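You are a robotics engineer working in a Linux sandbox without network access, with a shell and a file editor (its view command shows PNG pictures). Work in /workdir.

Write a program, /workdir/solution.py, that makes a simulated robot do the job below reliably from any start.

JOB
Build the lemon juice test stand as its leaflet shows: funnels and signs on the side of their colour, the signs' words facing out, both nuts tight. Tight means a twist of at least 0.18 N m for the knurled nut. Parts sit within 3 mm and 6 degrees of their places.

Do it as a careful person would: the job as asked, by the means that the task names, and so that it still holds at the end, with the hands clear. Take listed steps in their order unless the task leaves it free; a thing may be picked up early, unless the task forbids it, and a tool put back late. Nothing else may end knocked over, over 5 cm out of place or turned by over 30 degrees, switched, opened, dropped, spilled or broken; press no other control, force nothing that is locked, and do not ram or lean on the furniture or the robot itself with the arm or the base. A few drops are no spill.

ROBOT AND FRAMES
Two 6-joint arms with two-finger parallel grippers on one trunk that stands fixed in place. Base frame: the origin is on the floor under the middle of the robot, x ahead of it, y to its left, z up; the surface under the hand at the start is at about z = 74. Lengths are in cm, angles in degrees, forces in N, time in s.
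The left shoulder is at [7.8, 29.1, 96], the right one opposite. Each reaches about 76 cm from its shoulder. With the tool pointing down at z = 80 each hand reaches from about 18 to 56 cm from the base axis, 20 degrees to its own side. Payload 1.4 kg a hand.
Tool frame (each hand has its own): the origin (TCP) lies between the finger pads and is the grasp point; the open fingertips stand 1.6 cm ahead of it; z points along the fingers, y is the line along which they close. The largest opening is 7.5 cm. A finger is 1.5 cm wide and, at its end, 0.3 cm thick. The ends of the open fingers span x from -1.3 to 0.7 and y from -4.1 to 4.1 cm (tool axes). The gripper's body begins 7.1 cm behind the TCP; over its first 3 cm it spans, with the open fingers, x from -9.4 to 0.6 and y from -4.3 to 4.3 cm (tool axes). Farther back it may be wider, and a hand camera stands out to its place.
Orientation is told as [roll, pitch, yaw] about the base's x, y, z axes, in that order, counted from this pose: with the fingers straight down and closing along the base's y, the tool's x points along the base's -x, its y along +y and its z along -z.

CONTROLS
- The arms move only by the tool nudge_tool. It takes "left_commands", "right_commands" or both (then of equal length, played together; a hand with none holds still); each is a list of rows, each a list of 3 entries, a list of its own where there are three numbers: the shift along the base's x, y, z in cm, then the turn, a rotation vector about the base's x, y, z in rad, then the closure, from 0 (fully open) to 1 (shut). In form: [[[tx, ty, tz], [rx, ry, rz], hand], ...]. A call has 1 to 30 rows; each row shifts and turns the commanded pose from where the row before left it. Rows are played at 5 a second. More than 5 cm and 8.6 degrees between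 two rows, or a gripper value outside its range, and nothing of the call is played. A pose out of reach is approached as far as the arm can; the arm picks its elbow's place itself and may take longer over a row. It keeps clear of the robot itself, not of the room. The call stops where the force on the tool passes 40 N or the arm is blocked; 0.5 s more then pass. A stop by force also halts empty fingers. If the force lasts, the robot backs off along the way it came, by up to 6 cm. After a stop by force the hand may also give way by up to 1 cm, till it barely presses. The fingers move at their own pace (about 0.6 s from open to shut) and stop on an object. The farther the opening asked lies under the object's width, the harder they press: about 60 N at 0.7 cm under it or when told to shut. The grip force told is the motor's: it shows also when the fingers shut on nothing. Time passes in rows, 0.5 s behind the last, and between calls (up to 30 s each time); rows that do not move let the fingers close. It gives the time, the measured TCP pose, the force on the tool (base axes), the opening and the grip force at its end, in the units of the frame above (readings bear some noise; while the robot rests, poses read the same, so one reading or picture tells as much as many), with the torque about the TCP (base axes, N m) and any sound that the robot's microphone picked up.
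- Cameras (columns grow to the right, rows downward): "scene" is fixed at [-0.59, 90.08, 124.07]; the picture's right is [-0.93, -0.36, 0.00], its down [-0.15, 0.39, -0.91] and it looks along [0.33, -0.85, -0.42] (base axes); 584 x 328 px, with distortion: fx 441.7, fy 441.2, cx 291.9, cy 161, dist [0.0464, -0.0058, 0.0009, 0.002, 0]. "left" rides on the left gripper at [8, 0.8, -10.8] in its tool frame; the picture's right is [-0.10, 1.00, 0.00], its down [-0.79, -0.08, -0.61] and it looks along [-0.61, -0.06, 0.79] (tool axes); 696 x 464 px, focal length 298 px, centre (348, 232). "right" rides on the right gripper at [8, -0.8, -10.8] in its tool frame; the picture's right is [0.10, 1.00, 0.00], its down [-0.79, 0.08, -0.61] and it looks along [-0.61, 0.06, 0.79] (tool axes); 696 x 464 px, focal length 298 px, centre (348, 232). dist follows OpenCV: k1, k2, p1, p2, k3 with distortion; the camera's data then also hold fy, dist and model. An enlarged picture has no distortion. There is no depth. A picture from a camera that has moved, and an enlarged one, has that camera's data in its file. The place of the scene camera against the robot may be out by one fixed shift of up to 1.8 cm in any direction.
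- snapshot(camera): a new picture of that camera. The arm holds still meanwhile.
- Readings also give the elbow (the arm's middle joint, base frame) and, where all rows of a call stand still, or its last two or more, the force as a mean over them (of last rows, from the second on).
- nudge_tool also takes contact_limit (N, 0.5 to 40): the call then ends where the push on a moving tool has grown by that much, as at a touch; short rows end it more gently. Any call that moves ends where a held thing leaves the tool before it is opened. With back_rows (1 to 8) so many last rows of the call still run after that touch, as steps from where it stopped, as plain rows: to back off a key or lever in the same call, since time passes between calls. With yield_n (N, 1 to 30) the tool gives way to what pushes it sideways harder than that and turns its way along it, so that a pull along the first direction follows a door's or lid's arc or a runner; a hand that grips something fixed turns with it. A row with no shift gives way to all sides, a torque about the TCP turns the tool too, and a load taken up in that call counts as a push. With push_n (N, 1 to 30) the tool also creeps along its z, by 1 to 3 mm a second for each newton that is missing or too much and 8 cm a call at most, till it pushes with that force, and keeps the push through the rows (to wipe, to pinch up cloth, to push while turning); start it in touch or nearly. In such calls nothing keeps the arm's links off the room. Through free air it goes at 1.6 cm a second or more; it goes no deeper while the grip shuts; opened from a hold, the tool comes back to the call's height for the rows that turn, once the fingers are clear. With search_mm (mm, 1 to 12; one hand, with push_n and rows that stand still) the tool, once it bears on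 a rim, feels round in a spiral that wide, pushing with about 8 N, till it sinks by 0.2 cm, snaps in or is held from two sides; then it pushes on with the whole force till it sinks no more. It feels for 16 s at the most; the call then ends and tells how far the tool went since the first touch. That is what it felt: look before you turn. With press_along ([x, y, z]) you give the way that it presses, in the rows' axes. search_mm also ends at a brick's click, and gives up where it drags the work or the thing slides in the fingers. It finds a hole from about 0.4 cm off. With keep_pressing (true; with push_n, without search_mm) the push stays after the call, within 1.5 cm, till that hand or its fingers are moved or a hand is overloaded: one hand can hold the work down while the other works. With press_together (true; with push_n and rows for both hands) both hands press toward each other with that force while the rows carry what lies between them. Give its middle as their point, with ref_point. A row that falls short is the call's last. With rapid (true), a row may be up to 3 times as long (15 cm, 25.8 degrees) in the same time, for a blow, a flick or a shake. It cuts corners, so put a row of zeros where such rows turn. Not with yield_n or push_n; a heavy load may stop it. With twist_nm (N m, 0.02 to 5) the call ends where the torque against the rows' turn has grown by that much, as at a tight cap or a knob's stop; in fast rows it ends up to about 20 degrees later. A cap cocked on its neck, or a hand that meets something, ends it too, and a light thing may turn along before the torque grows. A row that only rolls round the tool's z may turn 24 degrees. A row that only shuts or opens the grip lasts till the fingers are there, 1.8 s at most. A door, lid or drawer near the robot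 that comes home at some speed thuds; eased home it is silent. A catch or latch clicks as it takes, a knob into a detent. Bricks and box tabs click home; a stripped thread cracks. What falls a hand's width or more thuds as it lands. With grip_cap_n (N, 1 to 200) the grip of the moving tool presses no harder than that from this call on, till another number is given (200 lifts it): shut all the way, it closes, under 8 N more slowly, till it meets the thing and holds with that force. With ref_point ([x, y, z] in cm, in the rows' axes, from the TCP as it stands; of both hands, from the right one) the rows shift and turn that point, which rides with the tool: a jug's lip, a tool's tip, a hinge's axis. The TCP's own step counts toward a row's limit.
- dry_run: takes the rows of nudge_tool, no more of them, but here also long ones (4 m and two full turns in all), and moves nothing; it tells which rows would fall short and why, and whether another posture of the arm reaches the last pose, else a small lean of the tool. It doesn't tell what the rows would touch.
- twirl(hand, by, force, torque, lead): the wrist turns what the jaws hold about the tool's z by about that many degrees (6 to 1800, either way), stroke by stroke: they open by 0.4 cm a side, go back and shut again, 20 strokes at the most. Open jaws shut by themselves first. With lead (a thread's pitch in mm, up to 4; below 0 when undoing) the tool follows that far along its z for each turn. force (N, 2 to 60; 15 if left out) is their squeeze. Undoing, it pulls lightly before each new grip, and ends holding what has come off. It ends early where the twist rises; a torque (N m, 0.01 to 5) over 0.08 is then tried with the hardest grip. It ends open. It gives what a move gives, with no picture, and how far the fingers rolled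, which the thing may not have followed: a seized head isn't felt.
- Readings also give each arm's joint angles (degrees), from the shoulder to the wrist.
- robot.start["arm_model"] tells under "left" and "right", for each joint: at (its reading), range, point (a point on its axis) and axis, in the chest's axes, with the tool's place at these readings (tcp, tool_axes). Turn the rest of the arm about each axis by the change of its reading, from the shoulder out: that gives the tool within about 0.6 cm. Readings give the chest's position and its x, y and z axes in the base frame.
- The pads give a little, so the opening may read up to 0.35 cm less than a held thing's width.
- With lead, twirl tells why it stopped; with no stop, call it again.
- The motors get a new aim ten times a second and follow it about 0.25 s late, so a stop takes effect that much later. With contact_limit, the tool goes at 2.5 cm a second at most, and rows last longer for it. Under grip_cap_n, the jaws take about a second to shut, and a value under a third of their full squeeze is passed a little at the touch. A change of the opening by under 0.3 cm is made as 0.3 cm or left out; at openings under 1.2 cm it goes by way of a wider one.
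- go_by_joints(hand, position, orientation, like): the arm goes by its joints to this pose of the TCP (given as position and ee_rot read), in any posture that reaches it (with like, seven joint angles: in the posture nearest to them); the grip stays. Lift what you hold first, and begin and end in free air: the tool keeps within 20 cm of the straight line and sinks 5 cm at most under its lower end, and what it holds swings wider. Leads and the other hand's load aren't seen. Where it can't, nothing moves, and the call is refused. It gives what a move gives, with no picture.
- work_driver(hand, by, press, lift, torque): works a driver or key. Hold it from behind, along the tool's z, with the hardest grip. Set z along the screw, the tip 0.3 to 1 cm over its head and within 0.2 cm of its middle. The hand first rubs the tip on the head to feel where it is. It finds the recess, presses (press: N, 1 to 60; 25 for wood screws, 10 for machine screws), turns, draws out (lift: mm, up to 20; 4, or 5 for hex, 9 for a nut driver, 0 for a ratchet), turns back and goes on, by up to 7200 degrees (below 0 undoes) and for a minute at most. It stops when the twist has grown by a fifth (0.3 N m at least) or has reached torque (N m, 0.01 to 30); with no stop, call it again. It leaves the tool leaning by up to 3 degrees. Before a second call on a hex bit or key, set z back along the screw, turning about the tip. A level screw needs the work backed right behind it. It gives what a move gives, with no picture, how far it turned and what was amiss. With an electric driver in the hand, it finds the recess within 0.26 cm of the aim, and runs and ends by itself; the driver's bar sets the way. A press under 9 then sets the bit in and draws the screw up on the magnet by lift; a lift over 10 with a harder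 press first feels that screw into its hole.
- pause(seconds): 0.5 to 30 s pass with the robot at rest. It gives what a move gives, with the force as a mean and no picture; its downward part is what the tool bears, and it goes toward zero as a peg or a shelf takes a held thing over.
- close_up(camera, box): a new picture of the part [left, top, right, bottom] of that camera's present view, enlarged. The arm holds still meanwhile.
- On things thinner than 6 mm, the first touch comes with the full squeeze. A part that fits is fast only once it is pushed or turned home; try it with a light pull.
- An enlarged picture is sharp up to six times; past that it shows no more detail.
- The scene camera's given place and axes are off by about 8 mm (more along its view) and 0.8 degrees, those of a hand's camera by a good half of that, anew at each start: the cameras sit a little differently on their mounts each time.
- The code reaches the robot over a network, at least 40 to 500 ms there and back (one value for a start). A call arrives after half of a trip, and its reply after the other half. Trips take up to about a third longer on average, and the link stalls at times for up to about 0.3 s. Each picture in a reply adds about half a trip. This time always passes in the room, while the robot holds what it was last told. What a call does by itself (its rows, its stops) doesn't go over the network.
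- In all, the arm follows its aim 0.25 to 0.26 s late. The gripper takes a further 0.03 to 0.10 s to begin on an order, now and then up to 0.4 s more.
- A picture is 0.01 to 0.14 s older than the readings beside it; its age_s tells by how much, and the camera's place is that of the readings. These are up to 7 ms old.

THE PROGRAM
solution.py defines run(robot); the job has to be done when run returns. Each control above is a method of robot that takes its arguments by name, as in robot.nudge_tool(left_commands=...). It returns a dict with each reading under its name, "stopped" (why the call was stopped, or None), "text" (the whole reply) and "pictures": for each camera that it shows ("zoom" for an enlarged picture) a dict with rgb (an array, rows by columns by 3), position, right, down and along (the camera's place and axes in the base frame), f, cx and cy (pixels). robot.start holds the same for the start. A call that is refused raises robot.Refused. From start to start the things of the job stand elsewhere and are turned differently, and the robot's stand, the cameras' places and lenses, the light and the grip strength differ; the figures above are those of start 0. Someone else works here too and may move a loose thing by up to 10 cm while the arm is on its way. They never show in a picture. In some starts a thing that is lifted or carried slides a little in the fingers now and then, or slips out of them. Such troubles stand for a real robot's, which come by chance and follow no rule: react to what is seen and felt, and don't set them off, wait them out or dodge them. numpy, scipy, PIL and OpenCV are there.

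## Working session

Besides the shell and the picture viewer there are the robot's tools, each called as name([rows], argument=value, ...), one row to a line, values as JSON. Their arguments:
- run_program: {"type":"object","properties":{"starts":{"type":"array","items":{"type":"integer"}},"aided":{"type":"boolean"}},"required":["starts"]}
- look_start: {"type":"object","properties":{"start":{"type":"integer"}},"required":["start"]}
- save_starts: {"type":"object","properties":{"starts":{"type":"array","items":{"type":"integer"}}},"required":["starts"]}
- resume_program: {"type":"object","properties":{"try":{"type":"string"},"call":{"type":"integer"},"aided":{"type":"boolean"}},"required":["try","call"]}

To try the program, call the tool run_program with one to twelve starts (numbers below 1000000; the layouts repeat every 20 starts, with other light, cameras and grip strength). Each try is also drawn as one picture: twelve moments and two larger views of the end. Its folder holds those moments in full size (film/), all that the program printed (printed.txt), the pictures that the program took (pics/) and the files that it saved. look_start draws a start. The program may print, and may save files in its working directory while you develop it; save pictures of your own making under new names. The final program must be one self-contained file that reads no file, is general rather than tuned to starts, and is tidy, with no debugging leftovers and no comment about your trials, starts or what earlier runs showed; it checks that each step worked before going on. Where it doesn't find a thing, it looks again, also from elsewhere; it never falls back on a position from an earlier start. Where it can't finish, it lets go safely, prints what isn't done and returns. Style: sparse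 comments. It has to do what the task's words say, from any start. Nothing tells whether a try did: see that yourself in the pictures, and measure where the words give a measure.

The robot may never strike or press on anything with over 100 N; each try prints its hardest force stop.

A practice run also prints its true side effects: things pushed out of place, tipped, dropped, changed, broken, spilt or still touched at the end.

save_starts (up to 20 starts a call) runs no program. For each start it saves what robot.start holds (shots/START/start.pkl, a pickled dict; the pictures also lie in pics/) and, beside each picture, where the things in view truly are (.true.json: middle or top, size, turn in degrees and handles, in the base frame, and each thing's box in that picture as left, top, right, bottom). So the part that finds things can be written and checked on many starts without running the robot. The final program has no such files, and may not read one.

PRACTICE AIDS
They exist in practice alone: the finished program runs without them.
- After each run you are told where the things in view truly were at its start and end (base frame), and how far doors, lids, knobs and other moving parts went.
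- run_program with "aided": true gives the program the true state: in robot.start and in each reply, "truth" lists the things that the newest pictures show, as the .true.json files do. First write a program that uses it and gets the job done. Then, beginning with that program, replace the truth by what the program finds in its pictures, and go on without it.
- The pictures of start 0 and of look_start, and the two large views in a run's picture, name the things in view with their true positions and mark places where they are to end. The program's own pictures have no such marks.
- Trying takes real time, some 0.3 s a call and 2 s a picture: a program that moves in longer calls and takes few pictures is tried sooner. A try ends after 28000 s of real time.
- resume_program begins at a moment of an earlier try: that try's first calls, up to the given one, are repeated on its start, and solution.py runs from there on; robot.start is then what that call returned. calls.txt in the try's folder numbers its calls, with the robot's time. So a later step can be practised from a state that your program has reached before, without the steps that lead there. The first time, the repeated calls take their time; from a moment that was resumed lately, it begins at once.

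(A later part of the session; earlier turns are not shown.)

```bash
cd /workdir && cut -c1-260 runs/067_start251/say.txt | head -150; ls runs/067_start251 | head -100; cat src/e_room.py
```

```text
calibrated 13 [57.04  0.23] 81.99902611660465 [[ 1.8 ,  0.29, -0.71,  6.22,  0.15,  0.35,  0.45, -0.06, -0.78,  0.29,  0.31, -0.25,  0.05, -0.13, -0.04]), [ 2.17, -0.06, -0.32, -1.5 ,  0.56, -0.87, -0.45,  0.06, -0.26,  0.2 ,  0.17, -0.67,  0.11, -0.42,  0.04]
leaflet 1.0377856
      cand red funnel 0.9 0.33 0.32 536 [ 63.71 -28.7 ]
      cand red funnel 0.08 0.34 0.3 469 [51.69 34.8 ]
      cand red funnel 0.02 0.17 0.12 510 [ 58.06 -20.45]
      cand blue funnel 0.29 0.35 0.29 518 [ 68.93 -43.56]
      cand blue funnel 0.07 0.29 0.23 495 [50.41 26.75]
      cand blue funnel 0.0 0.12 0.07 356 [ 65.18 -31.69]
      cand cone 0.72 0.54 0.51 453 [ 37.43 -29.13]
      cand cone 0.58 0.35 0.28 446 [ 31.48 -14.4 ]
      cand cone 0.26 0.16 0.08 455 [ 37.24 -32.  ]
      cand cone 0.22 0.09 0.05 458 [ 37.35 -25.04]
      cand sieve 0.35 0.15 0.08 440 [ 29.72 -53.78]
      cand sieve 0.33 0.49 0.37 471 [ 49.96 -22.88]
      cand sieve 0.25 0.13 0.12 441 [ 28.17 -44.54]
      cand sieve 0.24 0.58 0.47 474 [ 45.81 -46.14]
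      cand nut 0.66 0.77 0.74 274 [39.53 18.66]
      cand nut 0.64 0.67 0.6 255 [37.14 36.08]
      cand nut 0.3 0.66 0.6 255 [37.14 36.08]
      cand nut 0.24 0.69 0.58 232 [39.53 18.69]
      cand glass 0.48 0.23 0.22 465 [ 47.68 -22.07]
      cand glass 0.37 0.27 0.24 455 [ 43.75 -43.88]
      cand glass 0.33 0.39 0.27 457 [29.58 -6.18]
      cand glass 0.31 0.21 0.21 446 [ 49.61 -19.36]
leaflet 1.018747
      cand red funnel 0.9 0.32 0.29 534 [ 63.6  -28.74]
      cand red funnel 0.08 0.3 0.21 448 [50.46 34.81]
      cand red funnel 0.0 0.2 0.13 496 [ 55.4  -23.74]
      cand blue funnel 0.29 0.32 0.29 517 [ 68.94 -43.44]
      cand blue funnel 0.07 0.29 0.21 484 [50.33 26.39]
      cand blue funnel 0.0 0.17 0.09 493 [48.18 -4.12]
      cand cone 0.67 0.64 0.58 454 [ 37.41 -29.09]
      cand cone 0.55 0.33 0.26 443 [ 31.5  -14.42]
      cand cone 0.23 0.14 0.06 457 [ 37.34 -31.92]
      cand cone 0.2 0.08 0.04 456 [ 37.32 -24.95]
      cand sieve 0.31 0.49 0.37 471 [ 49.95 -22.88]
      cand sieve 0.31 0.09 0.07 436 [ 28.59 -51.57]
      cand sieve 0.25 0.11 0.11 447 [ 27.92 -44.12]
      cand sieve 0.22 0.58 0.47 474 [ 45.81 -46.14]
      cand nut 0.66 0.77 0.73 274 [39.53 18.66]
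      cand nut 0.66 0.68 0.66 255 [37.12 36.06]
      cand nut 0.28 0.67 0.66 255 [37.12 36.06]
      cand nut 0.25 0.69 0.58 232 [39.53 18.69]
      cand glass 0.47 0.23 0.21 465 [ 47.68 -22.07]
      cand glass 0.36 0.4 0.28 457 [29.58 -6.18]
      cand glass 0.35 0.27 0.24 454 [ 43.69 -43.84]
      cand glass 0.3 0.22 0.2 465 [ 49.48 -19.15]
stock [ 27.5  67.5 -54.   52. ] [('slab', [57.04,  0.23]), 82), ('bridge', [39.97,  1.01]), 87), ('red funnel', [ 63.6 , -28.74]), 90), ('cone', [ 37.41, -29.09]), 6), ('cone', [ 31.5 , -14.42]), 14), ('rack', [56.81, 31.41]), -91), ('red sign', [53.76, 35.88]
    see glass 0.17 0.14 447 [ 0.07  0.01 -0.22 -0.08  0.14  0.  ]
      like 0.3 0.22 0.39 [45.08  0.02 77.58] 0
    see glass 0.3 0.26 417 [ 0.43  0.2  -0.06 -0.1  -0.12 -0.  ]
      like 0.56 0.06 0.72 [ 49.75 -21.77  77.74] 0
    see glass 0.36 0.31 410 [-0.37  0.34 -0.22 -0.11  0.06 -0.  ]
      like 0.35 0.23 0.68 [ 47.41 -20.13  77.58] 0
    see glass 0.3 0.24 427 [-0.2   0.77 -0.67 -0.13 -0.02 -0.  ]
      like 0.46 0.68 0.56 [ 50.78 -22.97  77.13] 0
    see glass 0.36 0.23 435 [-0.03 -0.29 -0.11 -0.76 -0.17 -2.24]
      like 0.79 0.21 0.87 [ 51.01 -23.56  75.84] 88
    see glass 0.38 0.27 347 [-0.02 -0.2   0.03  0.62  0.16  1.27]
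      like 0.77 0.06 0.9 [ 50.74 -23.39  75.98] 88
    see glass 0.44 0.37 363 [ 0.08 -0.09  0.12 -8.49  6.89  0.39]
      like 0.74 1.31 0.7 [ 50.01 -23.26  75.39] 98
    see glass 0.47 0.34 339 [-0.33  0.47  0.2   7.11 -4.82  4.91]
      like 0.76 0.93 0.84 [ 50.02 -22.86  75.62] 96
    see glass 0.35 0.19 338 [-0.12  0.25  0.12  1.13  0.93  0.22]
      like 0.75 0.07 0.82 [ 50.41 -22.99  76.02] 89
    see glass 0.46 0.4 381 [ 0.21 -0.55 -1.32 -6.8  11.87 -7.02]
      like 0.79 1.25 0.78 [ 50.07 -22.88  75.57] 74
    see glass 0.47 0.41 422 [-0.06  0.18 -1.32 14.22 -1.65 -1.47]
      like 0.81 1.25 0.8 [ 49.81 -23.11  75.6 ] 73
    see glass 0.38 0.26 437 [-0.02 -0.01  0.2  -1.83 -2.07 -0.34]
      like 0.71 0.17 0.87 [ 50.88 -22.81  76.01] 90
    see glass 0.45 0.32 389 [ 0.02 -0.21 -0.97 -0.58 15.38  0.74]
      like 0.81 0.88 0.84 [ 49.83 -22.56  76.03] 72
    see glass 0.43 0.36 330 [-0.31  0.17 -0.08 -2.04  4.59 -0.58]
      like 0.73 0.75 0.86 [ 49.99 -23.    75.58] 93
    see glass 0.46 0.31 341 [-0.89 -0.39  0.91  7.24 19.17  7.3 ]
      like 0.86 1.67 0.71 [ 49.93 -22.74  75.56] 108
    see glass 0.28 0.24 412 [ 0.05 -0.05 -0.16  0.05 -0.05 -0.  ]
      like 0.58 0.16 0.69 [ 49.37 -22.02  77.64] 0
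    see glass 0.44 0.35 409 [-0.12  0.15  0.12  0.53  0.39  0.24]
      like 0.93 0.02 0.94 [ 49.34 -21.78  77.53] 59
    see glass 0.52 0.34 348 [-0.21  0.05 -0.01  2.41  0.16  2.48]
      like 0.92 0.32 0.96 [ 48.97 -20.93  77.75] 129
    see glass 0.43 0.35 386 [-0.03  0.61  0.72  3.11 -7.13  6.5 ]
      like 0.8 1.06 0.74 [ 48.1  -20.22  78.68] 57
    see glass 0.55 0.4 343 [-0.57 -0.64 -0.35  4.37 -1.06  3.57]
      like 0.89 0.81 0.87 [ 48.47 -22.06  77.25] 129
    see glass 0.53 0.37 389 [ 0.09 -0.39 -1.02  3.41 -1.05  3.57]
      like 0.86 1.1 0.83 [ 49.19 -22.6   76.44] 59
    see glass 0.54 0.42 321 [-0.07  0.67 -0.29 -4.47  0.19 -4.6 ]
      like 0.83 0.47 1.04 [ 48.46 -21.04  77.75] 134
    see glass 0.5 0.43 385 [  0.3   -0.38  -0.63  -5.62   4.94 -10.13]
      like 0.86 0.48 1.05 [ 49.42 -21.47  77.07] 59
    see glass 0.39 0.24 344 [ 0.23 -0.01 -0.08  0.52  0.36 -0.57]
      like 0.83 0.25 0.89 [ 50.41 -22.7   76.62] 101
    see glass 0.5 0.43 385 [ 0.02 -0.03 -0.03 -0.06  0.06 -0.11]
      like 0.86 0.51 1.04 [ 49.44 -21.49  77.04] 59
    see glass 0.5 0.39 330 [ 0.09  0.08  0.05 -1.06  2.83 -2.21]
      like 0.84 0.95 0.82 [ 49.39 -21.55  76.97] 124
    see glass 0.44 0.33 386 [-0.01 -0.25 -0.82  2.75 19.66  3.93]
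      like 0.82 0.69 0.9 [ 49.66 -22.02  76.46] 68
    see glass 0.44 0.35 349 [ 0.37 -0.81  0.54  2.02 16.54  1.6 ]
      like 0.73 1.59 0.66 [ 49.68 -22.16  75.44] 104
    see glass 0.5 0.43 385 [ 0.02 -0.03 -0.03 -0.06  0.06 -0.11]
      like 0.86 0.51 1.04 [ 49.44 -21.49  77.04] 59
    see glass 0.5 0.39 330 [ 0.09  0.08  0.05 -1.06  2.83 -2.21]
      like 0.84 0.95 0.82 [ 49.39 -21.55  76.97] 124
    see glass 0.44 0.33 386 [-0.01 -0.25 -0.82  2.75 19.66  3.93]
      like 0.82 0.69 0.9 [ 49.66 -22.02  76.46] 68
    see glass 0.44 0.35 349 [ 0.37 -0.81  0.54  2.02 16.54  1.6 ]
      like 0.73 1.59 0.66 [ 49.68 -22.16  75.44] 104
    see glass 0.2 0.11 455 [-0.47 -0.17 -1.03  1.84 10.38  1.46]
      like 0.3 1.31 0.08 [ 49.35 -21.8   76.6 ] 49
    see glass 0.15 0.09 456 [ 0.25  0.03 -0.39  0.1  -0.5  -0.  ]
      like 0.43 0.41 0.38 [ 48.27 -21.76  77.41] 1
    see glass 0.13 0.09 438 [-0.01 -0.01  0.03  0.04 -0.23  0.  ]
      like 0.32 0.02 0.33 [ 48.43 -24.05  77.83] 0
    see glass 0.15 0.09 452 [ 0.02  0.02 -0.06  0.02 -0.08  0.  ]
      like 0.45 0.06 0.42 [ 47.67 -22.57  77.74] 0
    see glass 0.18 0.1 365 [-0.72  0.08 -0.35 -5.95 -9.99 -0.  ]
      like 0.34 0.64 0.27 [ 47.56 -22.05  77.53] 168
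    see glass 0.16 0.09 371 [ 0.02  0.02 -0.03 -0.25 -0.6  -0.06]
      like 0.41 0.03 0.41 [ 49.95 -22.94  76.  ] 87
    see glass 0.17 0.12 464 [ 0.02  0.24 -0.2   2.1   4.13  1.69]
      like 0.38 0.19 0.42 [ 50.08 -23.07  76.1 ] 83
    see glass 0.21 0.13 357 [0.19 0.09 0.68 9.14 6.32 1.89]
      like 0.31 0.76 0.3 [ 50.   -22.88  75.94] 99
    see glass 0.19 0.12 463 [-0.01  0.02  0.07  0.02 -0.56  0.02]
      like 0.35 0.01 0.43 [ 50.2  -22.68  76.02] 88
    see glass 0.19 0.13 432 [-0.09 -0.03 -0.45  2.96  2.23 -0.82]
      like 0.37 0.44 0.41 [ 50.09 -22.93  75.79] 84
    see glass 0.16 0.11 370 [-0.05 -0.02  0.08 -0.1   0.33 -0.22]
      like 0.34 0.04 0.38 [ 49.97 -22.59  76.06] 88
    see glass 0.18 0.14 366 [-0.99  0.28 -0.13 -1.75 -5.75  0.  ]
      like 0.33 0.32 0.38 [ 48.11 -23.62  77.69] 174
    see glass 0.17 0.11 456 [-0.37 -0.86 -0.35  0.04 -0.   -0.  ]
      like 0.36 0.35 0.39 [ 48.31 -21.73  77.45] 0
    see glass 0.19 0.12 366 [-0.18  0.58  0.1  -1.73  2.05 -4.07]
      like 0.28 0.25 0.39 [ 49.5  -22.11  75.92] 90
    see glass 0.18 0.08 430 [ 0.29 -0.03 -0.77 -4.68  1.58  1.19]
      like 0.28 0.76 0.23 [ 49.48 -22.1   75.55] 83
    see glass 0.2 0.1 434 [-0.11  0.15 -0.45 -3.24  2.38 -1.18]
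      like 0.4 0.68 0.32 [ 47.44 -21.87  77.5 ] 17
    see glass 0.26 0.12 351 [ 0.26  0.09  0.08 -0.54  1.37  0.42]
      like 0.42 0.17 0.43 [ 47.97 -22.52  78.21] 151
    see glass 0.16 0.09 374 [ 1.31  0.37 -0.6   1.41 -0.63  0.43]
      like 0.35 0.8 0.22 [ 48.85 -21.54  77.43] 29
    see glass 0.23 0.12 368 [ 0.42  0.29 -0.24  0.01  2.1  -0.26]
      like 0.38 0.45 0.37 [ 47.51 -21.51  77.85] 161
calls.txt
film
film.png
fits.pkl
log.pkl
p100.png
p102.png
p104.png
p106.png
p108.png
p110.png
p113.png
p115.png
p117.png
p12.png
p120.png
p122.png
p124.png
p14.png
p16.png
p18.png
p2.png
p20.png
p22.png
p24.png
p27.png
p29.png
p3.png
p31.png
p33.png
p35.png
p37.png
p39.png
p42.png
p43.png
p45.png
p46.png
p48.png
p49.png
p5.png
p51.png
p52.png
p54.png
p55.png
p57.png
p58.png
p6.png
p61.png
p63.png
p65.png
p68.png
p70.png
p72.png
p74.png
p76.png
p78.png
p8.png
p80.png
p82.png
p84.png
p87.png
p89.png
p9.png
p91.png
p94.png
p96.png
p98.png
pics
printed.txt
say.txt
solution.py
# ---------------------------------------------------------------- keeping clear of things

BODY = [(block((-30, 16.6), (-42, 42), (60, 88)), np.eye(4)), (drum((4, 60), (4, 140)), np.eye(4))]
BODY += [(drum((6.5, 60), (6.5, 100)), shift(6, y)) for y in (-30, 30)]
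LINK_SIZES = [5.5, 4.4, 4.0, 4.0, 4.0, 4.0, 4.2, 4.6, 4.5]
TIP_ALLOWANCE = 0.8
TRAVEL_GAP = 2.5


def walls(right, left):
    return [(block((-40, 130), ys, (60, 170)), np.eye(4)) for ys in ((right - 30, right), (left, left + 30))]


class Room:
    """What is known to stand where, and ways for an arm through it."""

    def __init__(self, robot):
        self.robot = robot
        self.arms = left, right = [Arm(robot, "left"), Arm(robot, "right")]
        left.mate, right.mate = right, left
        self.parts = []
        self.walls = walls(-43, 43)
        self.fixtures = [(block((18, 100), (-70, 70), (60, 89)), np.eye(4))]

    def holder(self, part):
        return next((arm for arm in self.arms if arm.load and arm.load[0] is part), None)

    def solids(self, without=()):
        return [s for p in self.parts if p not in without and not self.holder(p) for s in p.solids()]

    @staticmethod
    def balls(arm, q, opening, load=None):
        elbow, pitch, wrist, tool = (shift(*arm.errors[6:9]) @ T for T in chain(arm.side, q + arm.errors[:6]))
        hand = hand_balls(arm.side, opening)
        centres = [elbow[:, None, :3, 3], apply(pitch, grid([0], [0], np.linspace(0, -23, 5))),
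                   apply(wrist, [[0, 0, 0], [-7.2, 0, 0]]), apply(elbow, [[0, 0, -8]]), apply(tool, hand[:, :3])]
        radii = [LINK_SIZES, hand[:, 3] - TIP_ALLOWANCE * hand[:, 4]]
        if load:
            part, held = load
            centres.append(apply(tool @ held, part.shape.skin))
            radii.append(np.zeros(len(part.shape.skin)))
        return np.concatenate(centres, 1), np.concatenate(radii)

    def gaps(self, arm, q, opening, load=None, without=(), partner=False):
        """For each posture the gap to each thing, counted up to 4 cm."""
        centres, radii = self.balls(arm, np.atleast_2d(q), opening, load)
        found = [(centres[..., 2] - TABLE - radii).min(1)]
        for solid, T in self.solids(without) + self.fixtures + self.walls + BODY:
            found.append((solid.gap(T, centres, radii + 4) - radii).min(1))
        if partner:
            mate = arm.mate
            there, sizes = self.balls(mate, mate.q[None], mate.opening, mate.load)
            mine, theirs = (np.flatnonzero((r > 1.6) | (np.arange(len(r)) % 3 == 0)) for r in (radii, sizes))
            found.append((norm(centres[:, mine, None] - there[0, theirs]) - radii[mine, None] - sizes[theirs]).min((1, 2)) - 2)
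        return np.minimum(np.stack(found, 1), 4)

    def clearance(self, *posture, **options):
        return self.gaps(*posture, **options).min(1)

    @staticmethod
    def waypoints(arm, ends):
        """Postures to go by: above the ends, drawn back as far as reach demands; high over the table; round the ends."""
        above, rng = [], np.random.default_rng(1)
        for q, height in itertools.product(ends, (3, 6, 10, 15, 21)):
            ways = arm.joints(standing(0, 0, height, q[0]) @ shift(-np.arange(0, 20, 2)) @ turn(Z, -q[0]) @ arm.tool_at(q))
            above += list(ways[leeway(ways) > 1][:1])
        places = shift(*rng.uniform([24, -10, 94], [46, 42, 112], (200, 3)).T * [[1], [arm.side], [1]])
        high = arm.joints(places @ pointing(rng.uniform(-60, 60, 200), rng.uniform(0, 45, 200)))
        steps = rng.normal(size=(80, 6)) * [4, 4, 4, 8, 8, 12] + [0, 0, 5, 0, 0, 0]
        round_ends = [np.vstack([moved(T, steps), T @ shift(z=-np.arange(2, 14, 3))]) for T in arm.tool_at(ends)]
        return np.reshape(above, (-1, 6)), high, arm.joints(np.vstack(round_ends))

    def route(self, arm, goal):
        """The shortest chain of joint moves that keeps clear; near its ends it may be as close to things as they are."""
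        ends = np.array([arm.q, goal])
        close = self.gaps(arm, ends, arm.opening, arm.load, partner=True)
        close = np.minimum(close, np.maximum(close.min(1, keepdims=True), 0.8))

        def free(q):
            away = norm(arm.tool_at(q)[:, None, :3, 3] - arm.tool_at(ends)[:, :3, 3])
            need = np.minimum((close + widening * away[..., None]).min(1), TRAVEL_GAP) - 0.3
            return (self.gaps(arm, q, arm.opening, arm.load, partner=True) > need).all(1)

        def blocked(a, b):
            q = np.linspace(nodes[a], nodes[b], int(np.abs(nodes[b] - nodes[a]).max() / 2) + 2)
            return not (free(q[::4]).all() and free(q).all())

        groups = self.waypoints(arm, ends)
        for count, widening in ((1, 0.2), (1, 0.08), (3, 0.08)):
            nodes = np.vstack(groups[:count])
            nodes = nodes[leeway(nodes) > 1]
            nodes = np.vstack([ends, nodes[free(nodes)] if len(nodes) else nodes])
            lengths, passed = np.abs(nodes[:, None] - nodes).max(-1) + 3, set()
            for _ in range(1500):
                following, path = dijkstra(lengths, indices=1, return_predecessors=True)[1], [0]
                while following[path[-1]] >= 0:
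                    path.append(following[path[-1]])
                if len(path) < 2:
                    break
                for a, b in set(zip(path, path[1:])) - passed:
                    if blocked(a, b):
                        lengths[a, b] = lengths[b, a] = np.inf
                        break
                    passed.add((a, b))
                else:
                    return nodes[path[1:]]
        raise NoWay("no free way for the arm")

    def travel(self, arm, goal):
        if not np.isfinite(goal).all():
            raise NoWay("a pose is out of reach")
        if np.abs(goal - arm.q).max() > 0.5:
            reply = arm.follow(self.route(arm, goal), 2.4 if arm.load else 3.0)
            if reply["stopped"] or norm(step_to(arm.tool, arm.tool_at(goal)) * [1, 1, 1, 0.3, 0.3, 0.3]) > 3:
                raise Trouble(reply["stopped"] or "the arm did not get there")

    def park(self, arm):
        postures = np.array([[swing * arm.side, -5, 92, 80, 0, swing * arm.side] for swing in (16, 8, 0)], float)
        goal = postures[np.argmax(self.clearance(arm, postures, arm.opening) > TRAVEL_GAP)]
        if np.abs(goal - arm.q).max() > 4:
            self.travel(arm, goal)

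    def look(self, arm, points=None):
        """A picture; with points, an enlarged one of the region they span."""
        hands = [s for a in self.arms for s in hand_solids(a.tool, a.width)]
        box = None
        if points is not None:
            seen = apply(inv(arm.tool @ arm.camera_mount()), points)
            uv = seen[:, :2] / np.maximum(seen[:, 2:], 1) * 298 + [348, 232]
            half = np.clip((np.ptp(uv, axis=0) / [1.5, 1]).max() / 2 + 12, 42, 232) * np.array([1.5, 1])
            middle = np.clip((uv.min(0) + uv.max(0)) / 2, half, [696, 464] - half)
            if half[1] < 200:
                box = [int(round(v)) for v in (*(middle - half), *(middle + half))]
        if box is None:
            return View(self.robot.snapshot(camera=arm.name)["pictures"][arm.name], arm, hands)
        return View(self.robot.close_up(camera=arm.name, box=box)["pictures"]["zoom"], arm, hands)

    def viewpoints(self, arm, point, distances, count=1500, tilts=(-8, 48), partner=False):
        """Free postures whose camera has the point in the clear upper part of its picture."""
        rng = np.random.default_rng(0)
        bearing = np.degrees(np.arctan2(point[1] - 30 * arm.side, point[0] - 6))
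        R = pointing(bearing + rng.uniform(-65, 65, count), rng.uniform(*tilts, count))
        R = R @ turn(X, rng.uniform(-15, 15, count))
        ray = turn(Y, rng.uniform(-14, 14, count)) @ turn(X, rng.uniform(17, 25, count))
        seen = (R @ arm.camera_mount() @ ray @ shift(z=rng.uniform(*distances, count)))[:, :3, 3]
        q = arm.joints(shift(*(point - seen).T) @ R)
        q = q[(leeway(q) > 3) & (np.abs(q[:, 0]) < 85) & (q[:, 1] > -40)]
        return q[self.clearance(arm, q, arm.opening, arm.load, partner=partner) > TRAVEL_GAP] if len(q) else q
```

```bash
cd /workdir/runs/067_start251 && python3 -c "
import cv2,numpy as np
ims=[cv2.resize(cv2.imread(f'p{n}.png'),(522,348)) for n in (2,3,5,6,8,12,27,42,43,45,46,49)]
cv2.imwrite('/tmp/m.png',np.vstack([np.hstack(ims[i:i+3]) for i in range(0,12,3)]))
"; cd /workdir; cat src/f_calib.py; grep -h -A0 calibrated runs/061_*/say.txt | cut -c1-330; grep -h "cand red funnel\|cand cone" runs/061_start22*/say.txt | head -40
```

```text
# ---------------------------------------------------------------- calibration on the slab

ERROR_SIZES = np.array([2.0] * 6 + [0.7] * 3 + [0.4] * 3 + [0.5] * 3)


def from_above(view, image, z, xs, ys):
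    """The image as it lies on the level z, rows along x, and where that is in plain view."""
    points = np.stack(np.broadcast_arrays(xs[:, None], ys[None, :], z), -1)
    uv = view.project(points)
    return sample(image, uv), view.inside(uv) & (apply(view.inverse, points)[..., 2] > 5)


def chroma(rgb):
    log = np.log(rgb.astype(np.float32) + 8)
    return np.stack([log[..., 0] - log[..., 1], log[..., 2] - log[..., 1], log[..., 1]], -1)


def slab_in(view):
    """The slab as one view shows it, found by its red and its blue ring."""
    cell = 0.3
    xs, ys = np.arange(22, 85, cell), np.arange(-35, 40, cell)
    tint, seen = from_above(view, chroma(view.smooth()), TABLE + SLAB_TOP, xs, ys)
    r = cell * np.hypot(*np.mgrid[-14:15, -14:15])
    band, around = np.abs(r - 2.4) < 0.4, (r < 1.4) | ((r > 3.3) & (r < 4))
    kernel = (band / band.sum() - around / around.sum()).astype(np.float32)
    peaks = []
    for strength in (tint[..., 0], tint[..., 1] - tint[..., 0]):
        score = cv2.filter2D(strength, -1, kernel) * ndimage.binary_erosion(seen, iterations=8)
        i, j = np.nonzero((score == ndimage.maximum_filter(score, 13)) & (score > 0.08))
        peaks.append([(score[a, b], np.array([xs[a], ys[b]])) for a, b in zip(i, j)])
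    pairs = [(min(s, t), red, blue) for (s, red), (t, blue) in itertools.product(*peaks)
             if abs(norm(red - blue) - 2 * RING_X) < 1.6]
    for _, red, blue in sorted(pairs, key=lambda pair: -pair[0])[:3]:
        yaw = np.degrees(np.arctan2(*(red - blue)[::-1]))
        guess = standing(*(red + blue) / 2, TABLE, yaw) @ shift(y=-ROW_Y)
        sight = guess[:3, 3] - view.eye
        spread = np.diag([0.25, 0.25, 0.25, 2.5, 2.5, 1.5])
        spread[:3, 2] = sight * 0.05
        fit = Fit(SHAPES["slab"], guess, spread, [view])
        if fit.match > 0.55 and fit.count > 170:
            return fit
    return None


def fingers_in(views):
    """The tool's pose in its camera, from the fingertips in the mean of several pictures."""
    first = views[0]
    arm = first.arm
    picture = dict(rgb=np.mean([v.rgb for v in views], 0), f=first.f, cx=first.centre[0] + 0.5, cy=first.centre[1] + 0.5)
    view = View(picture, arm, [])
    view.set_pose(arm.mount)
    shape = Shape([PALM], [finger_edges(FULL_OPENING)], None)
    fit = Fit(shape, np.eye(4), spread_in(arm.mount, np.eye(4), ERROR_SIZES[9:]), [view])
    return inv(arm.mount) @ fit.pose if fit.match > 0.5 else None


def calibrate(arms, sightings, fingers):
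    """Sets the arms' errors so that all sightings agree on one level slab, and returns its pose."""
    def slab_by(view, seen, errors):
        return view.arm.tool_at(view.posture, errors) @ view.arm.camera_mount(errors) @ seen

    def residuals(x):
        errors = dict(zip(arms, x[3:].reshape(2, 15)))
        slab = standing(x[0], x[1], TABLE, x[2])
        found = np.array([slab_by(view, seen, errors[view.arm]) for view, seen in sightings])
        out = [(step_to(slab, found) / [0.08, 0.08, 0.08, 0.3, 0.3, 0.15]).ravel()]
        for arm in arms:
            out.append(errors[arm] / ERROR_SIZES)
            if fingers.get(arm) is not None:
                tips = shift(z=1.0)
                out.append(step_to(tips, arm.camera_mount(errors[arm]) @ fingers[arm] @ tips) / [0.03, 0.03, 0.03, 1, 1.5, 0.3])
        return np.concatenate(out)

    first = slab_by(*sightings[0], sightings[0][0].arm.errors)
    x = np.r_[first[:2, 3], yaw_of(first), arms[0].errors, arms[1].errors]
    x = least_squares(residuals, least_squares(residuals, x).x, loss="soft_l1", f_scale=2).x
    for arm, errors in zip(arms, x[3:].reshape(2, 15)):
        arm.errors = errors
    return standing(x[0], x[1], TABLE, x[2])


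def telling_postures(room, arm, slab, count):
    """Views of the slab that tell most about the arm's errors, in a short order."""
    q = room.viewpoints(arm, apply(slab, [0, 0, SLAB_TOP]), (30, 56), 6000)
    q = q[(np.abs(q[:, 0]) < 65) & (q[:, 1] > -15)]
    cameras = arm.tool_at(q) @ arm.camera_mount()
    ends = apply(inv(cameras) @ slab, grid((-14.8, 14.8), (-6, 6), [SLAB_TOP]))
    uv = ends[..., :2] / ends[..., 2:]
    good = (np.abs(uv) < [1.05, 0.7]).all((1, 2)) & (uv[..., 1].max(1) < -0.05) & (uv[..., 1].min(1) > -0.68)
    good &= cameras[:, 2, 3] - TABLE > 0.5 * norm(cameras[:, :3, 3] - slab[:3, 3])
    q, seen = q[good], inv(cameras[good]) @ slab
    if not len(q):
        return []
    slopes = [step_to(slab, arm.tool_at(q, e) @ arm.camera_mount(e) @ seen) for e in arm.errors + np.diag(ERROR_SIZES) / 10]
    J = np.stack(slopes, -1) * 10 / np.array([0.08, 0.08, 0.08, 0.3, 0.3, 0.15])[:, None]
    gains, known, chosen = np.swapaxes(J, 1, 2) @ J, np.eye(15), []
    for _ in range(count):
        best = np.linalg.slogdet(known + gains)[1].argmax()
        known = known + gains[best]
        gains[np.abs(q - q[best]).max(1) < 12] = 0
        chosen.append(q[best])
    return sorted(chosen, key=lambda posture: posture[5])


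calibrated 18 [45.01 -4.59] -87.30688188180336 [[-0.45, -0.03,  0.17, -2.79, -0.4 ,  1.48, -0.07, -0.19,  0.19,  0.44, -0.17, -0.8 , -0.16, -0.19,  0.01]), [-0.2 , -0.19, -0.24, -1.12,  1.49, -1.41,  0.07,  0.19, -0.17,  0.2 ,  0.17,  0.73, -0.32,  0.07, -0.17])]
--
calibrated 17 [58.25 -3.5 ] -76.42005939633717 [[-0.17,  0.47, -0.6 , -1.  ,  1.31,  2.58, -0.16,  0.03, -0.1 , -0.22,  0.19,  0.12, -0.19,  0.05,  0.03]), [-1.04,  0.28, -0.07,  1.36,  0.09,  2.95,  0.16, -0.03,  0.06, -0.73,  0.17,  0.6 ,  0.15, -0.27,  0.07])]
--
calibrated 18 [49.41  0.69] -86.72700378037581 [[ 0.99, -0.39, -0.06,  3.43,  1.37, -1.26,  0.22,  0.19, -0.63, -0.18, -0.09,  0.28, -0.03, -0.62,  0.05]), [ 0.97,  0.2 ,  0.06,  0.14,  0.27, -3.65, -0.22, -0.19,  0.11,  0.37, -0.14, -0.37, -0.31,  0.09, -0.14])]
--
calibrated 18 [48.46 -4.72] -95.17515212788805 [[ 0.08,  0.22,  0.54, -4.22,  1.02,  1.39, -0.09,  0.28,  0.41,  0.1 ,  0.45, -0.3 , -0.07, -0.53, -0.15]), [-1.  ,  0.43, -0.84, -1.29, -1.84,  2.12,  0.09, -0.28, -0.16, -0.24,  0.06, -0.31,  0.18, -0.83, -0.03])]
--
calibrated 18 [55.06  4.27] -73.46435391600085 [[ 1.22, -0.13,  0.3 ,  1.74, -1.69, -2.16,  0.37,  0.16, -0.1 ,  0.55,  0.09, -0.21, -0.05, -0.22,  0.03]), [ 2.07,  0.67, -1.15, -2.72,  1.22,  2.89, -0.37, -0.16,  0.12, -0.11, -0.02, -0.29,  0.19, -0.15,  0.15])]
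--
calibrated 18 [51.33  8.72] 99.34076187981033 [[ 0.83,  0.15, -0.58,  3.97,  0.41, -3.6 ,  0.24,  0.22, -0.61,  0.15,  0.02, -0.29,  0.23, -0.1 , -0.08]), [ 0.88,  0.15, -0.36,  0.39,  0.47, -0.32, -0.24, -0.22, -0.22, -0.29,  0.11,  0.55,  0.08, -0.26, -0.06])]
--
calibrated 18 [55.87  7.9 ] -81.80301684138229 [[-0.62,  0.06, -0.38, -2.71, -0.64, -0.48, -0.22,  0.14, -0.12,  0.56,  0.04,  0.31, -0.19,  0.25, -0.1 ]), [-1.29,  0.89, -0.18, -0.74, -1.89, -1.85,  0.22, -0.14,  0.41,  0.64, -0.81, -0.91,  0.15,  0.29,  0.18])]
--
calibrated 18 [54.07 12.8 ] -95.67787745494147 [[ 0.83,  0.37, -0.56,  3.84,  2.02,  0.13,  0.05,  0.28, -0.34,  0.47,  0.35, -0.32,  0.29, -0.38, -0.08]), [-0.67,  1.01, -0.98,  3.13, -2.21, -0.12, -0.05, -0.28, -0.25,  0.15,  0.2 ,  0.09,  0.91, -0.24, -0.2 ])]
--
calibrated 18 [53.06 -4.55] -82.32586194912685 [[ 0.17, -0.05,  0.2 , -0.54,  0.96, -1.34,  0.03,  0.05, -0.22, -0.25,  0.28, -0.44,  0.45, -0.24, -0.03]), [ 0.05,  0.14,  0.4 , -0.26,  0.94, -3.28, -0.03, -0.05,  0.18,  0.  ,  0.07,  0.13,  0.23, -0.6 , -0.04])]
--
calibrated 18 [52.12 -1.4 ] -94.92142487110998 [[-0.53,  0.21, -0.02, -1.57, -1.59,  1.47, -0.04, -0.02,  0.2 ,  0.3 ,  0.15,  0.49, -0.23,  0.21,  0.05]), [-0.03, -0.18,  0.02, -1.03, -0.02,  1.01,  0.04,  0.02, -0.07,  0.16,  0.06, -0.65, -0.06, -0.41, -0.17])]
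--
calibrated 17 [63.19  3.13] 93.51977911048647 [[ 0.05,  0.45, -0.14,  1.3 , -0.26, -0.99,  0.03,  0.01, -0.12,  0.03,  0.34,  0.47, -0.16, -0.55, -0.08]), [ 0.25,  0.54, -0.4 ,  1.12,  0.55, -2.99, -0.03, -0.01, -0.08, -0.03, -0.32,  0.11, -0.15,  0.05,  0.1 ])]
--
calibrated 16 [63.17  3.07] 93.39376205267318 [[-0.01,  0.51, -0.24,  1.38, -0.3 , -1.57,  0.01,  0.03,  0.02,  0.25,  0.04, -0.4 ,  0.01, -0.65, -0.03]), [ 0.19,  0.41, -0.84,  1.62,  0.52, -2.46, -0.01, -0.03, -0.32, -0.07,  0.31,  0.47, -0.11, -0.63, -0.14])]
      cand red funnel 0.94 0.42 0.46 509 [ 50.56 -26.87]
      cand red funnel 0.06 0.26 0.19 486 [41.87 27.95]
      cand red funnel 0.01 0.26 0.2 460 [ 42.   -21.95]
      cand cone 0.92 0.51 0.39 442 [ 29.38 -43.46]
      cand cone 0.89 0.47 0.36 436 [ 25.86 -31.11]
      cand cone 0.37 0.14 0.1 436 [ 26.33 -34.47]
      cand cone 0.37 0.11 0.08 448 [ 28.91 -38.86]
      cand red funnel 0.95 0.51 0.44 543 [ 60.79 -25.88]
      cand red funnel 0.15 0.25 0.17 524 [54.64 30.26]
      cand red funnel 0.01 0.22 0.19 492 [ 53.54 -18.96]
      cand cone 0.93 0.68 0.63 456 [ 38.13 -35.73]
      cand cone 0.93 0.59 0.48 447 [ 34.8  -44.82]
      cand cone 0.32 0.17 0.12 454 [ 35.8 -40.3]
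      cand cone 0.28 0.21 0.12 446 [ 35.43 -47.26]
      cand red funnel 0.95 0.5 0.39 531 [ 49.71 -21.27]
      cand red funnel 0.11 0.32 0.27 490 [46.12 38.24]
      cand red funnel 0.01 0.27 0.21 510 [ 44.17 -12.54]
      cand cone 0.89 0.7 0.63 439 [ 25.18 -29.89]
      cand cone 0.85 0.71 0.56 438 [ 24.62 -11.86]
      cand cone 0.3 0.22 0.07 439 [ 24.59 -33.97]
      cand cone 0.29 0.21 0.15 437 [ 25.61 -26.79]
      cand red funnel 0.93 0.59 0.57 539 [ 53.67 -27.66]
      cand red funnel 0.07 0.25 0.24 467 [49.14 26.23]
      cand red funnel 0.01 0.22 0.16 444 [ 45.62 -19.84]
      cand cone 0.93 0.81 0.77 447 [ 40.74 -41.08]
      cand cone 0.89 0.59 0.48 435 [ 23.27 -10.43]
      cand cone 0.31 0.27 0.2 441 [ 41.93 -43.59]
      cand cone 0.3 0.18 0.16 432 [ 39.35 -37.17]
      cand red funnel 0.94 0.55 0.47 521 [ 56.65 -20.86]
      cand red funnel 0.1 0.3 0.21 471 [50.79 35.09]
      cand red funnel 0.01 0.18 0.16 550 [ 48.99 -14.51]
      cand cone 0.9 0.64 0.55 444 [ 38.24 -43.42]
      cand cone 0.87 0.56 0.47 445 [ 26.76 -26.77]
      cand cone 0.31 0.25 0.16 445 [ 27.15 -29.77]
      cand cone 0.29 0.22 0.17 441 [ 38.5 -46.1]
      cand red funnel 0.92 0.4 0.43 542 [ 61.95 -15.07]
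      cand red funnel 0.16 0.26 0.22 499 [51.15 42.51]
      cand red funnel 0.01 0.25 0.14 505 [ 51.59 -13.86]
      cand cone 0.91 0.67 0.62 430 [ 53.88 -40.03]
      cand cone 0.9 0.51 0.46 377 [ 71.31 -26.15]
```

View /tmp/m.png

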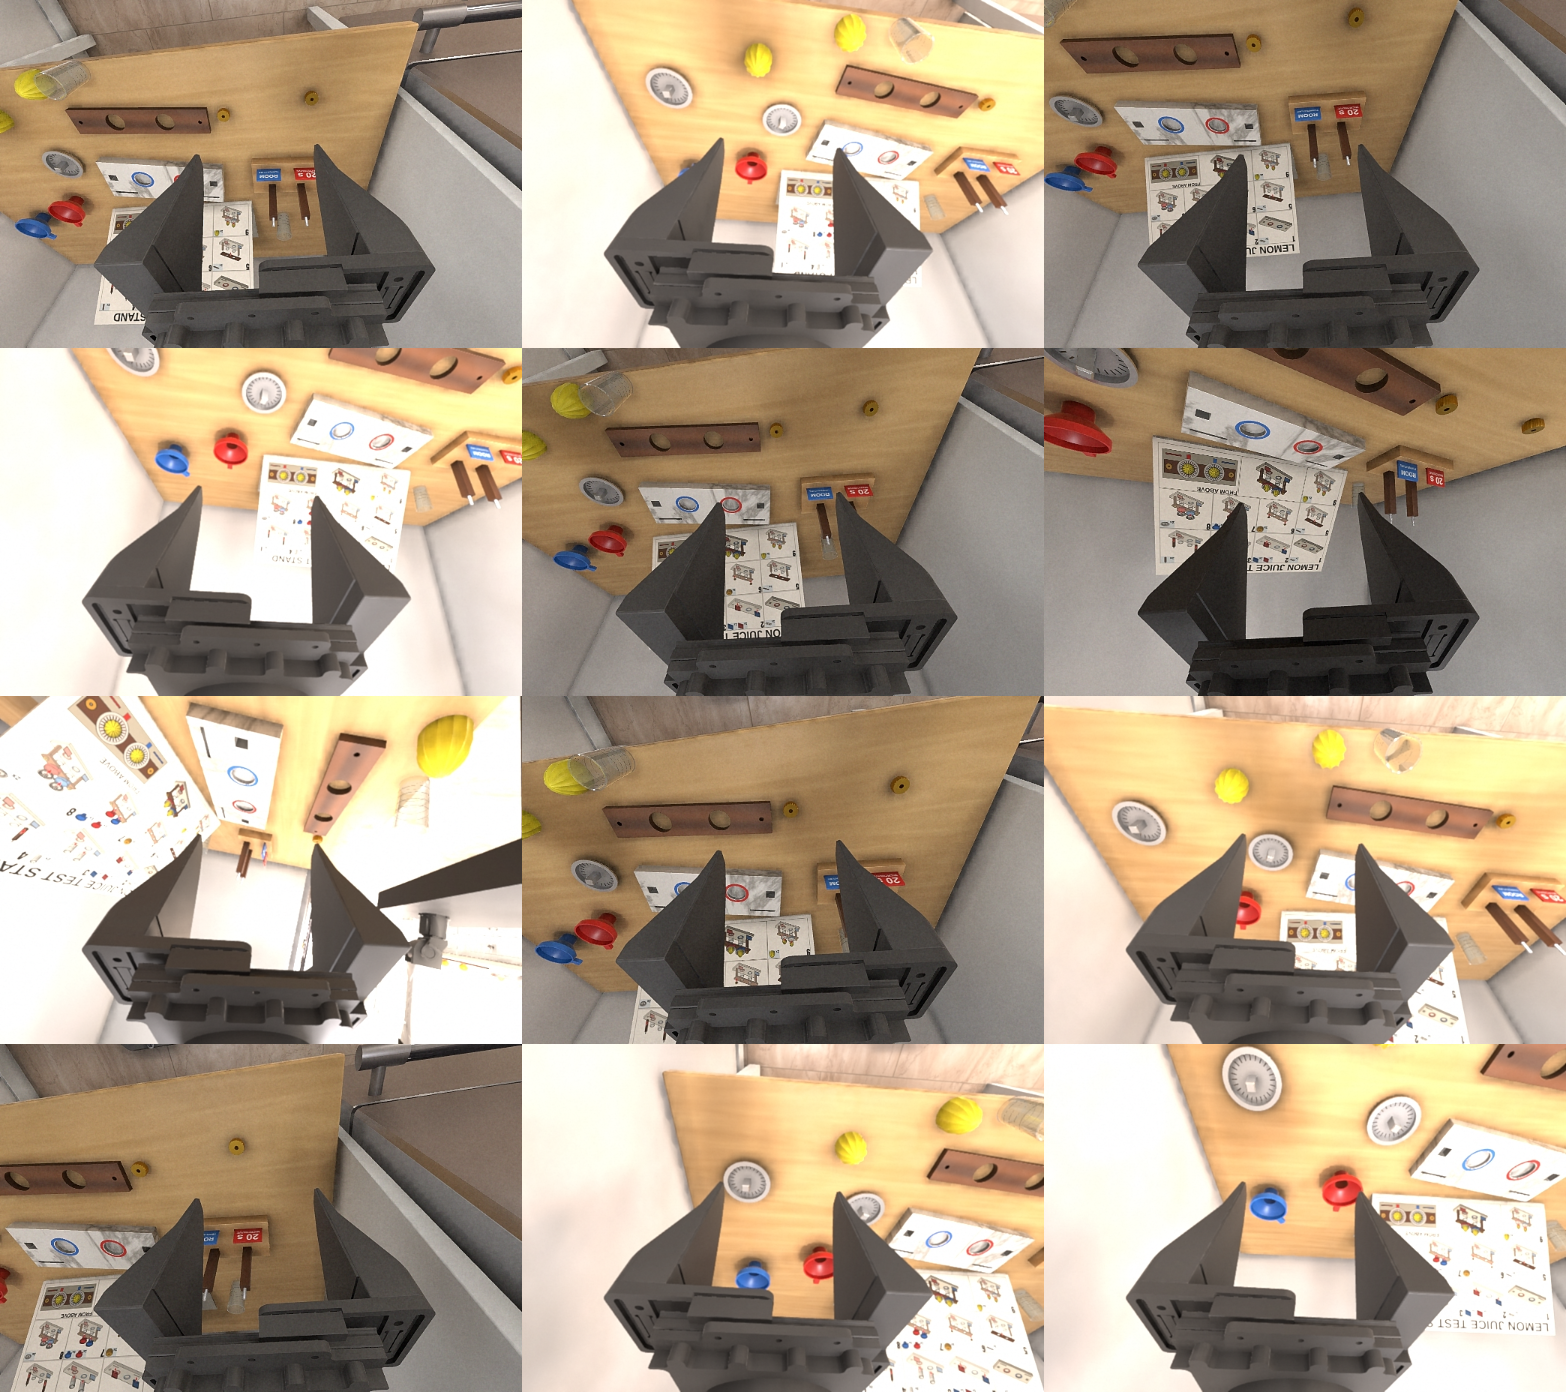

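```bash
cd /workdir && cat > dev/x1.py <<'E'
import glob,cv2,numpy as np,os,re,sys
rows={}
for d in sorted(glob.glob('runs/*_start*')):
    s=int(d.split('start')[1])
    if s in rows: continue
    out=[]
    for cam in ('left','right'):
        fs=sorted(glob.glob(f'{d}/pics/*_{cam}.png'))[1:12]
        if len(fs)<5: break
        v=[]
        for f in fs:
            im=cv2.imread(f)[:,:,::-1].astype(int)
            top=im[:230]
            wood=(top[...,0]>top[...,2]*1.15+10)&(top[...,1]>top[...,2]*1.1+5)&(top[...,1]>0.68*top[...,0])
            if wood.sum()>5000: v.append([np.median(top[wood][:,0]),np.median(top[wood][:,1]),np.median(top[wood][:,2]),(top[wood][:,0]>250).mean()])
        v=np.array(v); out.append((np.median(v,0),v[:,1].min(),v[:,1].max(),v[:,3].max()))
    if len(out)==2: rows[s]=out
L=[(o[k][0][1],s,'LR'[k],o[k]) for s,o in rows.items() for k in (0,1)]
L.sort(key=lambda r:r[0])
print(len(rows))
for r in L[:6]+L[-22:]: print(r[1],r[2],r[3][0].round(2),r[3][1:])
print(np.percentile([r[0] for r in L],[1,10,25,50,75,90,99]))
E
python3 dev/x1.py; cat runs/067_start251/pics/003_right.json
```

```text
166
164 L [114.  96.  70.   0.] (np.float64(84.0), np.float64(108.0), np.float64(0.0))
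108 R [124. 100.  73.   0.] (np.float64(97.0), np.float64(106.0), np.float64(0.0))
125 R [138. 103.  64.   0.] (np.float64(89.0), np.float64(113.0), np.float64(0.0))
54 R [129. 104.  71.   0.] (np.float64(99.0), np.float64(112.0), np.float64(0.0))
40 R [135. 109.  72.   0.] (np.float64(105.0), np.float64(118.0), np.float64(0.0))
76 R [138. 109.  77.   0.] (np.float64(103.0), np.float64(119.0), np.float64(0.0003097667638483965))
241 R [189. 162. 116.   0.] (np.float64(151.0), np.float64(168.0), np.float64(0.0006291383898182719))
186 R [198. 163. 112.   0.] (np.float64(147.0), np.float64(180.0), np.float64(0.1500549739471294))
207 R [194. 163. 119.   0.] (np.float64(143.0), np.float64(175.0), np.float64(0.0011674882324598792))
171 L [202. 165. 113.   0.] (np.float64(146.0), np.float64(192.0), np.float64(0.044261496923825965))
55 R [203. 166. 114.   0.] (np.float64(147.0), np.float64(174.0), np.float64(0.005068679059055766))
70 L [2.03e+02 1.66e+02 1.23e+02 3.00e-02] (np.float64(143.0), np.float64(182.0), np.float64(0.1259630812818919))
213 L [190. 166. 122.   0.] (np.float64(155.0), np.float64(178.0), np.float64(0.003654970760233918))
48 L [201. 167. 124.   0.] (np.float64(139.0), np.float64(179.0), np.float64(0.09671970841852609))
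128 L [192. 167. 121.   0.] (np.float64(143.0), np.float64(186.0), np.float64(0.0009889989133221816))
172 R [197. 167. 126.   0.] (np.float64(139.0), np.float64(184.0), np.float64(0.0918610344520609))
250 R [194. 167. 117.   0.] (np.float64(153.0), np.float64(176.0), np.float64(0.002515540926571787))
127 L [198. 170. 125.   0.] (np.float64(151.0), np.float64(182.0), np.float64(0.07876496534341525))
159 R [2.17e+02 1.70e+02 1.19e+02 1.00e-01] (np.float64(147.0), np.float64(197.0), np.float64(0.451365573731457))
246 R [202. 170. 128.   0.] (np.float64(157.0), np.float64(179.0), np.float64(0.01815389341115036))
17 L [209. 171. 118.   0.] (np.float64(156.0), np.float64(180.0), np.float64(0.12243935309973046))
41 R [202. 172. 121.   0.] (np.float64(154.0), np.float64(199.0), np.float64(0.16323949260959128))
17 R [2.10e+02 1.73e+02 1.21e+02 3.00e-02] (np.float64(152.0), np.float64(189.0), np.float64(0.17400491119867512))
213 R [197. 174. 129.   0.] (np.float64(157.0), np.float64(194.0), np.float64(0.005085684885423675))
45 R [196. 179. 140.   0.] (np.float64(165.0), np.float64(197.0), np.float64(0.003477816136043984))
45 L [2.20e+02 1.80e+02 1.31e+02 1.10e-01] (np.float64(167.0), np.float64(197.0), np.float64(0.3876852582445266))
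93 R [2.25e+02 1.82e+02 1.28e+02 1.00e-01] (np.float64(162.0), np.float64(189.0), np.float64(0.24060863626015025))
251 R [254.  221.  152.    0.7] (np.float64(196.0), np.float64(231.0), np.float64(0.7722016246298143))
[105.55 120.   128.   138.   149.   158.   177.45]
{"position": [19.53, -27.56, 115.65], "right": [-0.0993, 0.995, -0.003], "down": [0.6659, 0.0688, 0.7428], "along": [0.7394, 0.0718, -0.6694], "f": 298.4, "cx": 348.0, "cy": 232.0, "age_s": 0.033}
```

```bash
cd /workdir && python3 -c "
import cv2,numpy as np,glob
d='runs/067_start251/pics/'
for f in sorted(glob.glob(d+'*_right.png'))[:30]:
    im=cv2.imread(f)[:,:,::-1]; print(f[-14:],im.mean((0,1)).round(),im[400:440,300:400].mean((0,1)).round(1),(im[...,0]>250).mean().round(2),(im.min(-1)>250).mean().round(2))
for f in sorted(glob.glob(d+'*_left.png'))[:10]:
    im=cv2.imread(f)[:,:,::-1]; print(f[-14:],im.mean((0,1)).round(),im[400:440,300:400].mean((0,1)).round(1))
r='runs/067_start251/'
ims=[cv2.imread(d+'000_right.png'),cv2.imread(d+'000_left.png')]+[cv2.imread(r+f'p{n}.png') for n in (29,33,37,39)]
cv2.imwrite('/tmp/m.png',np.vstack([np.hstack(ims[i:i+2]) for i in range(0,6,2)]))
"
```

```text
/000_right.png [215. 196. 161.] [93.6 87.4 83.4] 0.55 0.03
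/003_right.png [214. 196. 165.] [84.8 79.  75. ] 0.55 0.04
/007_right.png [214. 200. 179.] [79.7 73.7 69.7] 0.58 0.19
/010_right.png [213. 196. 166.] [82.6 76.3 71.8] 0.54 0.07
/035_right.png [209. 200. 184.] [60.2 55.  51.9] 0.61 0.38
/037_right.png [208. 199. 184.] [67.7 62.5 59.4] 0.6 0.39
/040_right.png [213. 200. 179.] [74.9 69.9 67.2] 0.63 0.27
/042_right.png [204. 191. 173.] [72.2 67.1 64.3] 0.51 0.23
/045_right.png [212. 192. 167.] [88.  82.2 78.4] 0.52 0.13
/047_right.png [213. 202. 181.] [75.6 69.5 65.2] 0.6 0.26
/050_right.png [216. 202. 182.] [95.5 88.5 83.7] 0.58 0.15
/055_right.png [209. 184. 147.] [87.6 81.6 77.7] 0.47 0.04
/059_right.png [209. 188. 161.] [74.2 68.8 65.2] 0.49 0.07
/062_right.png [215. 200. 178.] [78.5 73.1 69.7] 0.62 0.2
/066_right.png [206. 181. 152.] [76.6 71.8 68.9] 0.41 0.04
/069_right.png [213. 196. 174.] [78.  71.9 67.6] 0.54 0.13
/073_right.png [218. 208. 195.] [74.  68.3 64.5] 0.7 0.42
/094_right.png [212. 191. 151.] [96.3 90.1 86.3] 0.51 0.05
/096_right.png [214. 196. 164.] [84.1 78.5 74.8] 0.62 0.15
/098_right.png [213. 195. 161.] [95.8 89.  84.5] 0.55 0.08
/101_right.png [212. 203. 190.] [67.  61.2 57.2] 0.61 0.41
/103_right.png [212. 197. 180.] [77.6 71.6 67.5] 0.55 0.21
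/105_right.png [211. 195. 180.] [78.6 71.7 66.7] 0.51 0.23
/124_right.png [207. 188. 159.] [67.8 62.8 59.7] 0.49 0.06
/126_right.png [213. 194. 166.] [96.  89.9 86.3] 0.54 0.14
/128_right.png [215. 195. 163.] [86.8 80.4 76.1] 0.62 0.09
/147_right.png [205. 188. 163.] [60.2 55.4 52.5] 0.56 0.15
/149_right.png [194. 172. 154.] [60.4 55.7 52.7] 0.25 0.13
/151_right.png [215. 199. 184.] [75.6 69.4 65.2] 0.63 0.32
s/000_left.png [131. 113.  95.] [66.4 63.1 60.3]
s/002_left.png [148. 129. 109.] [76.7 73.3 70.6]
s/006_left.png [128. 114.  99.] [60.6 57.2 54.4]
s/009_left.png [125. 109.  92.] [57.2 54.5 52.4]
s/014_left.png [130. 116. 102.] [38.5 35.9 33.7]
s/017_left.png [127. 114. 101.] [47.6 44.9 42.8]
s/019_left.png [133. 117. 101.] [58.  55.5 54. ]
s/022_left.png [132. 118. 105.] [49.7 46.7 44.3]
s/025_left.png [129. 118. 105.] [49.9 47.  44.7]
s/027_left.png [136. 125. 114.] [56.8 52.9 49.8]
```

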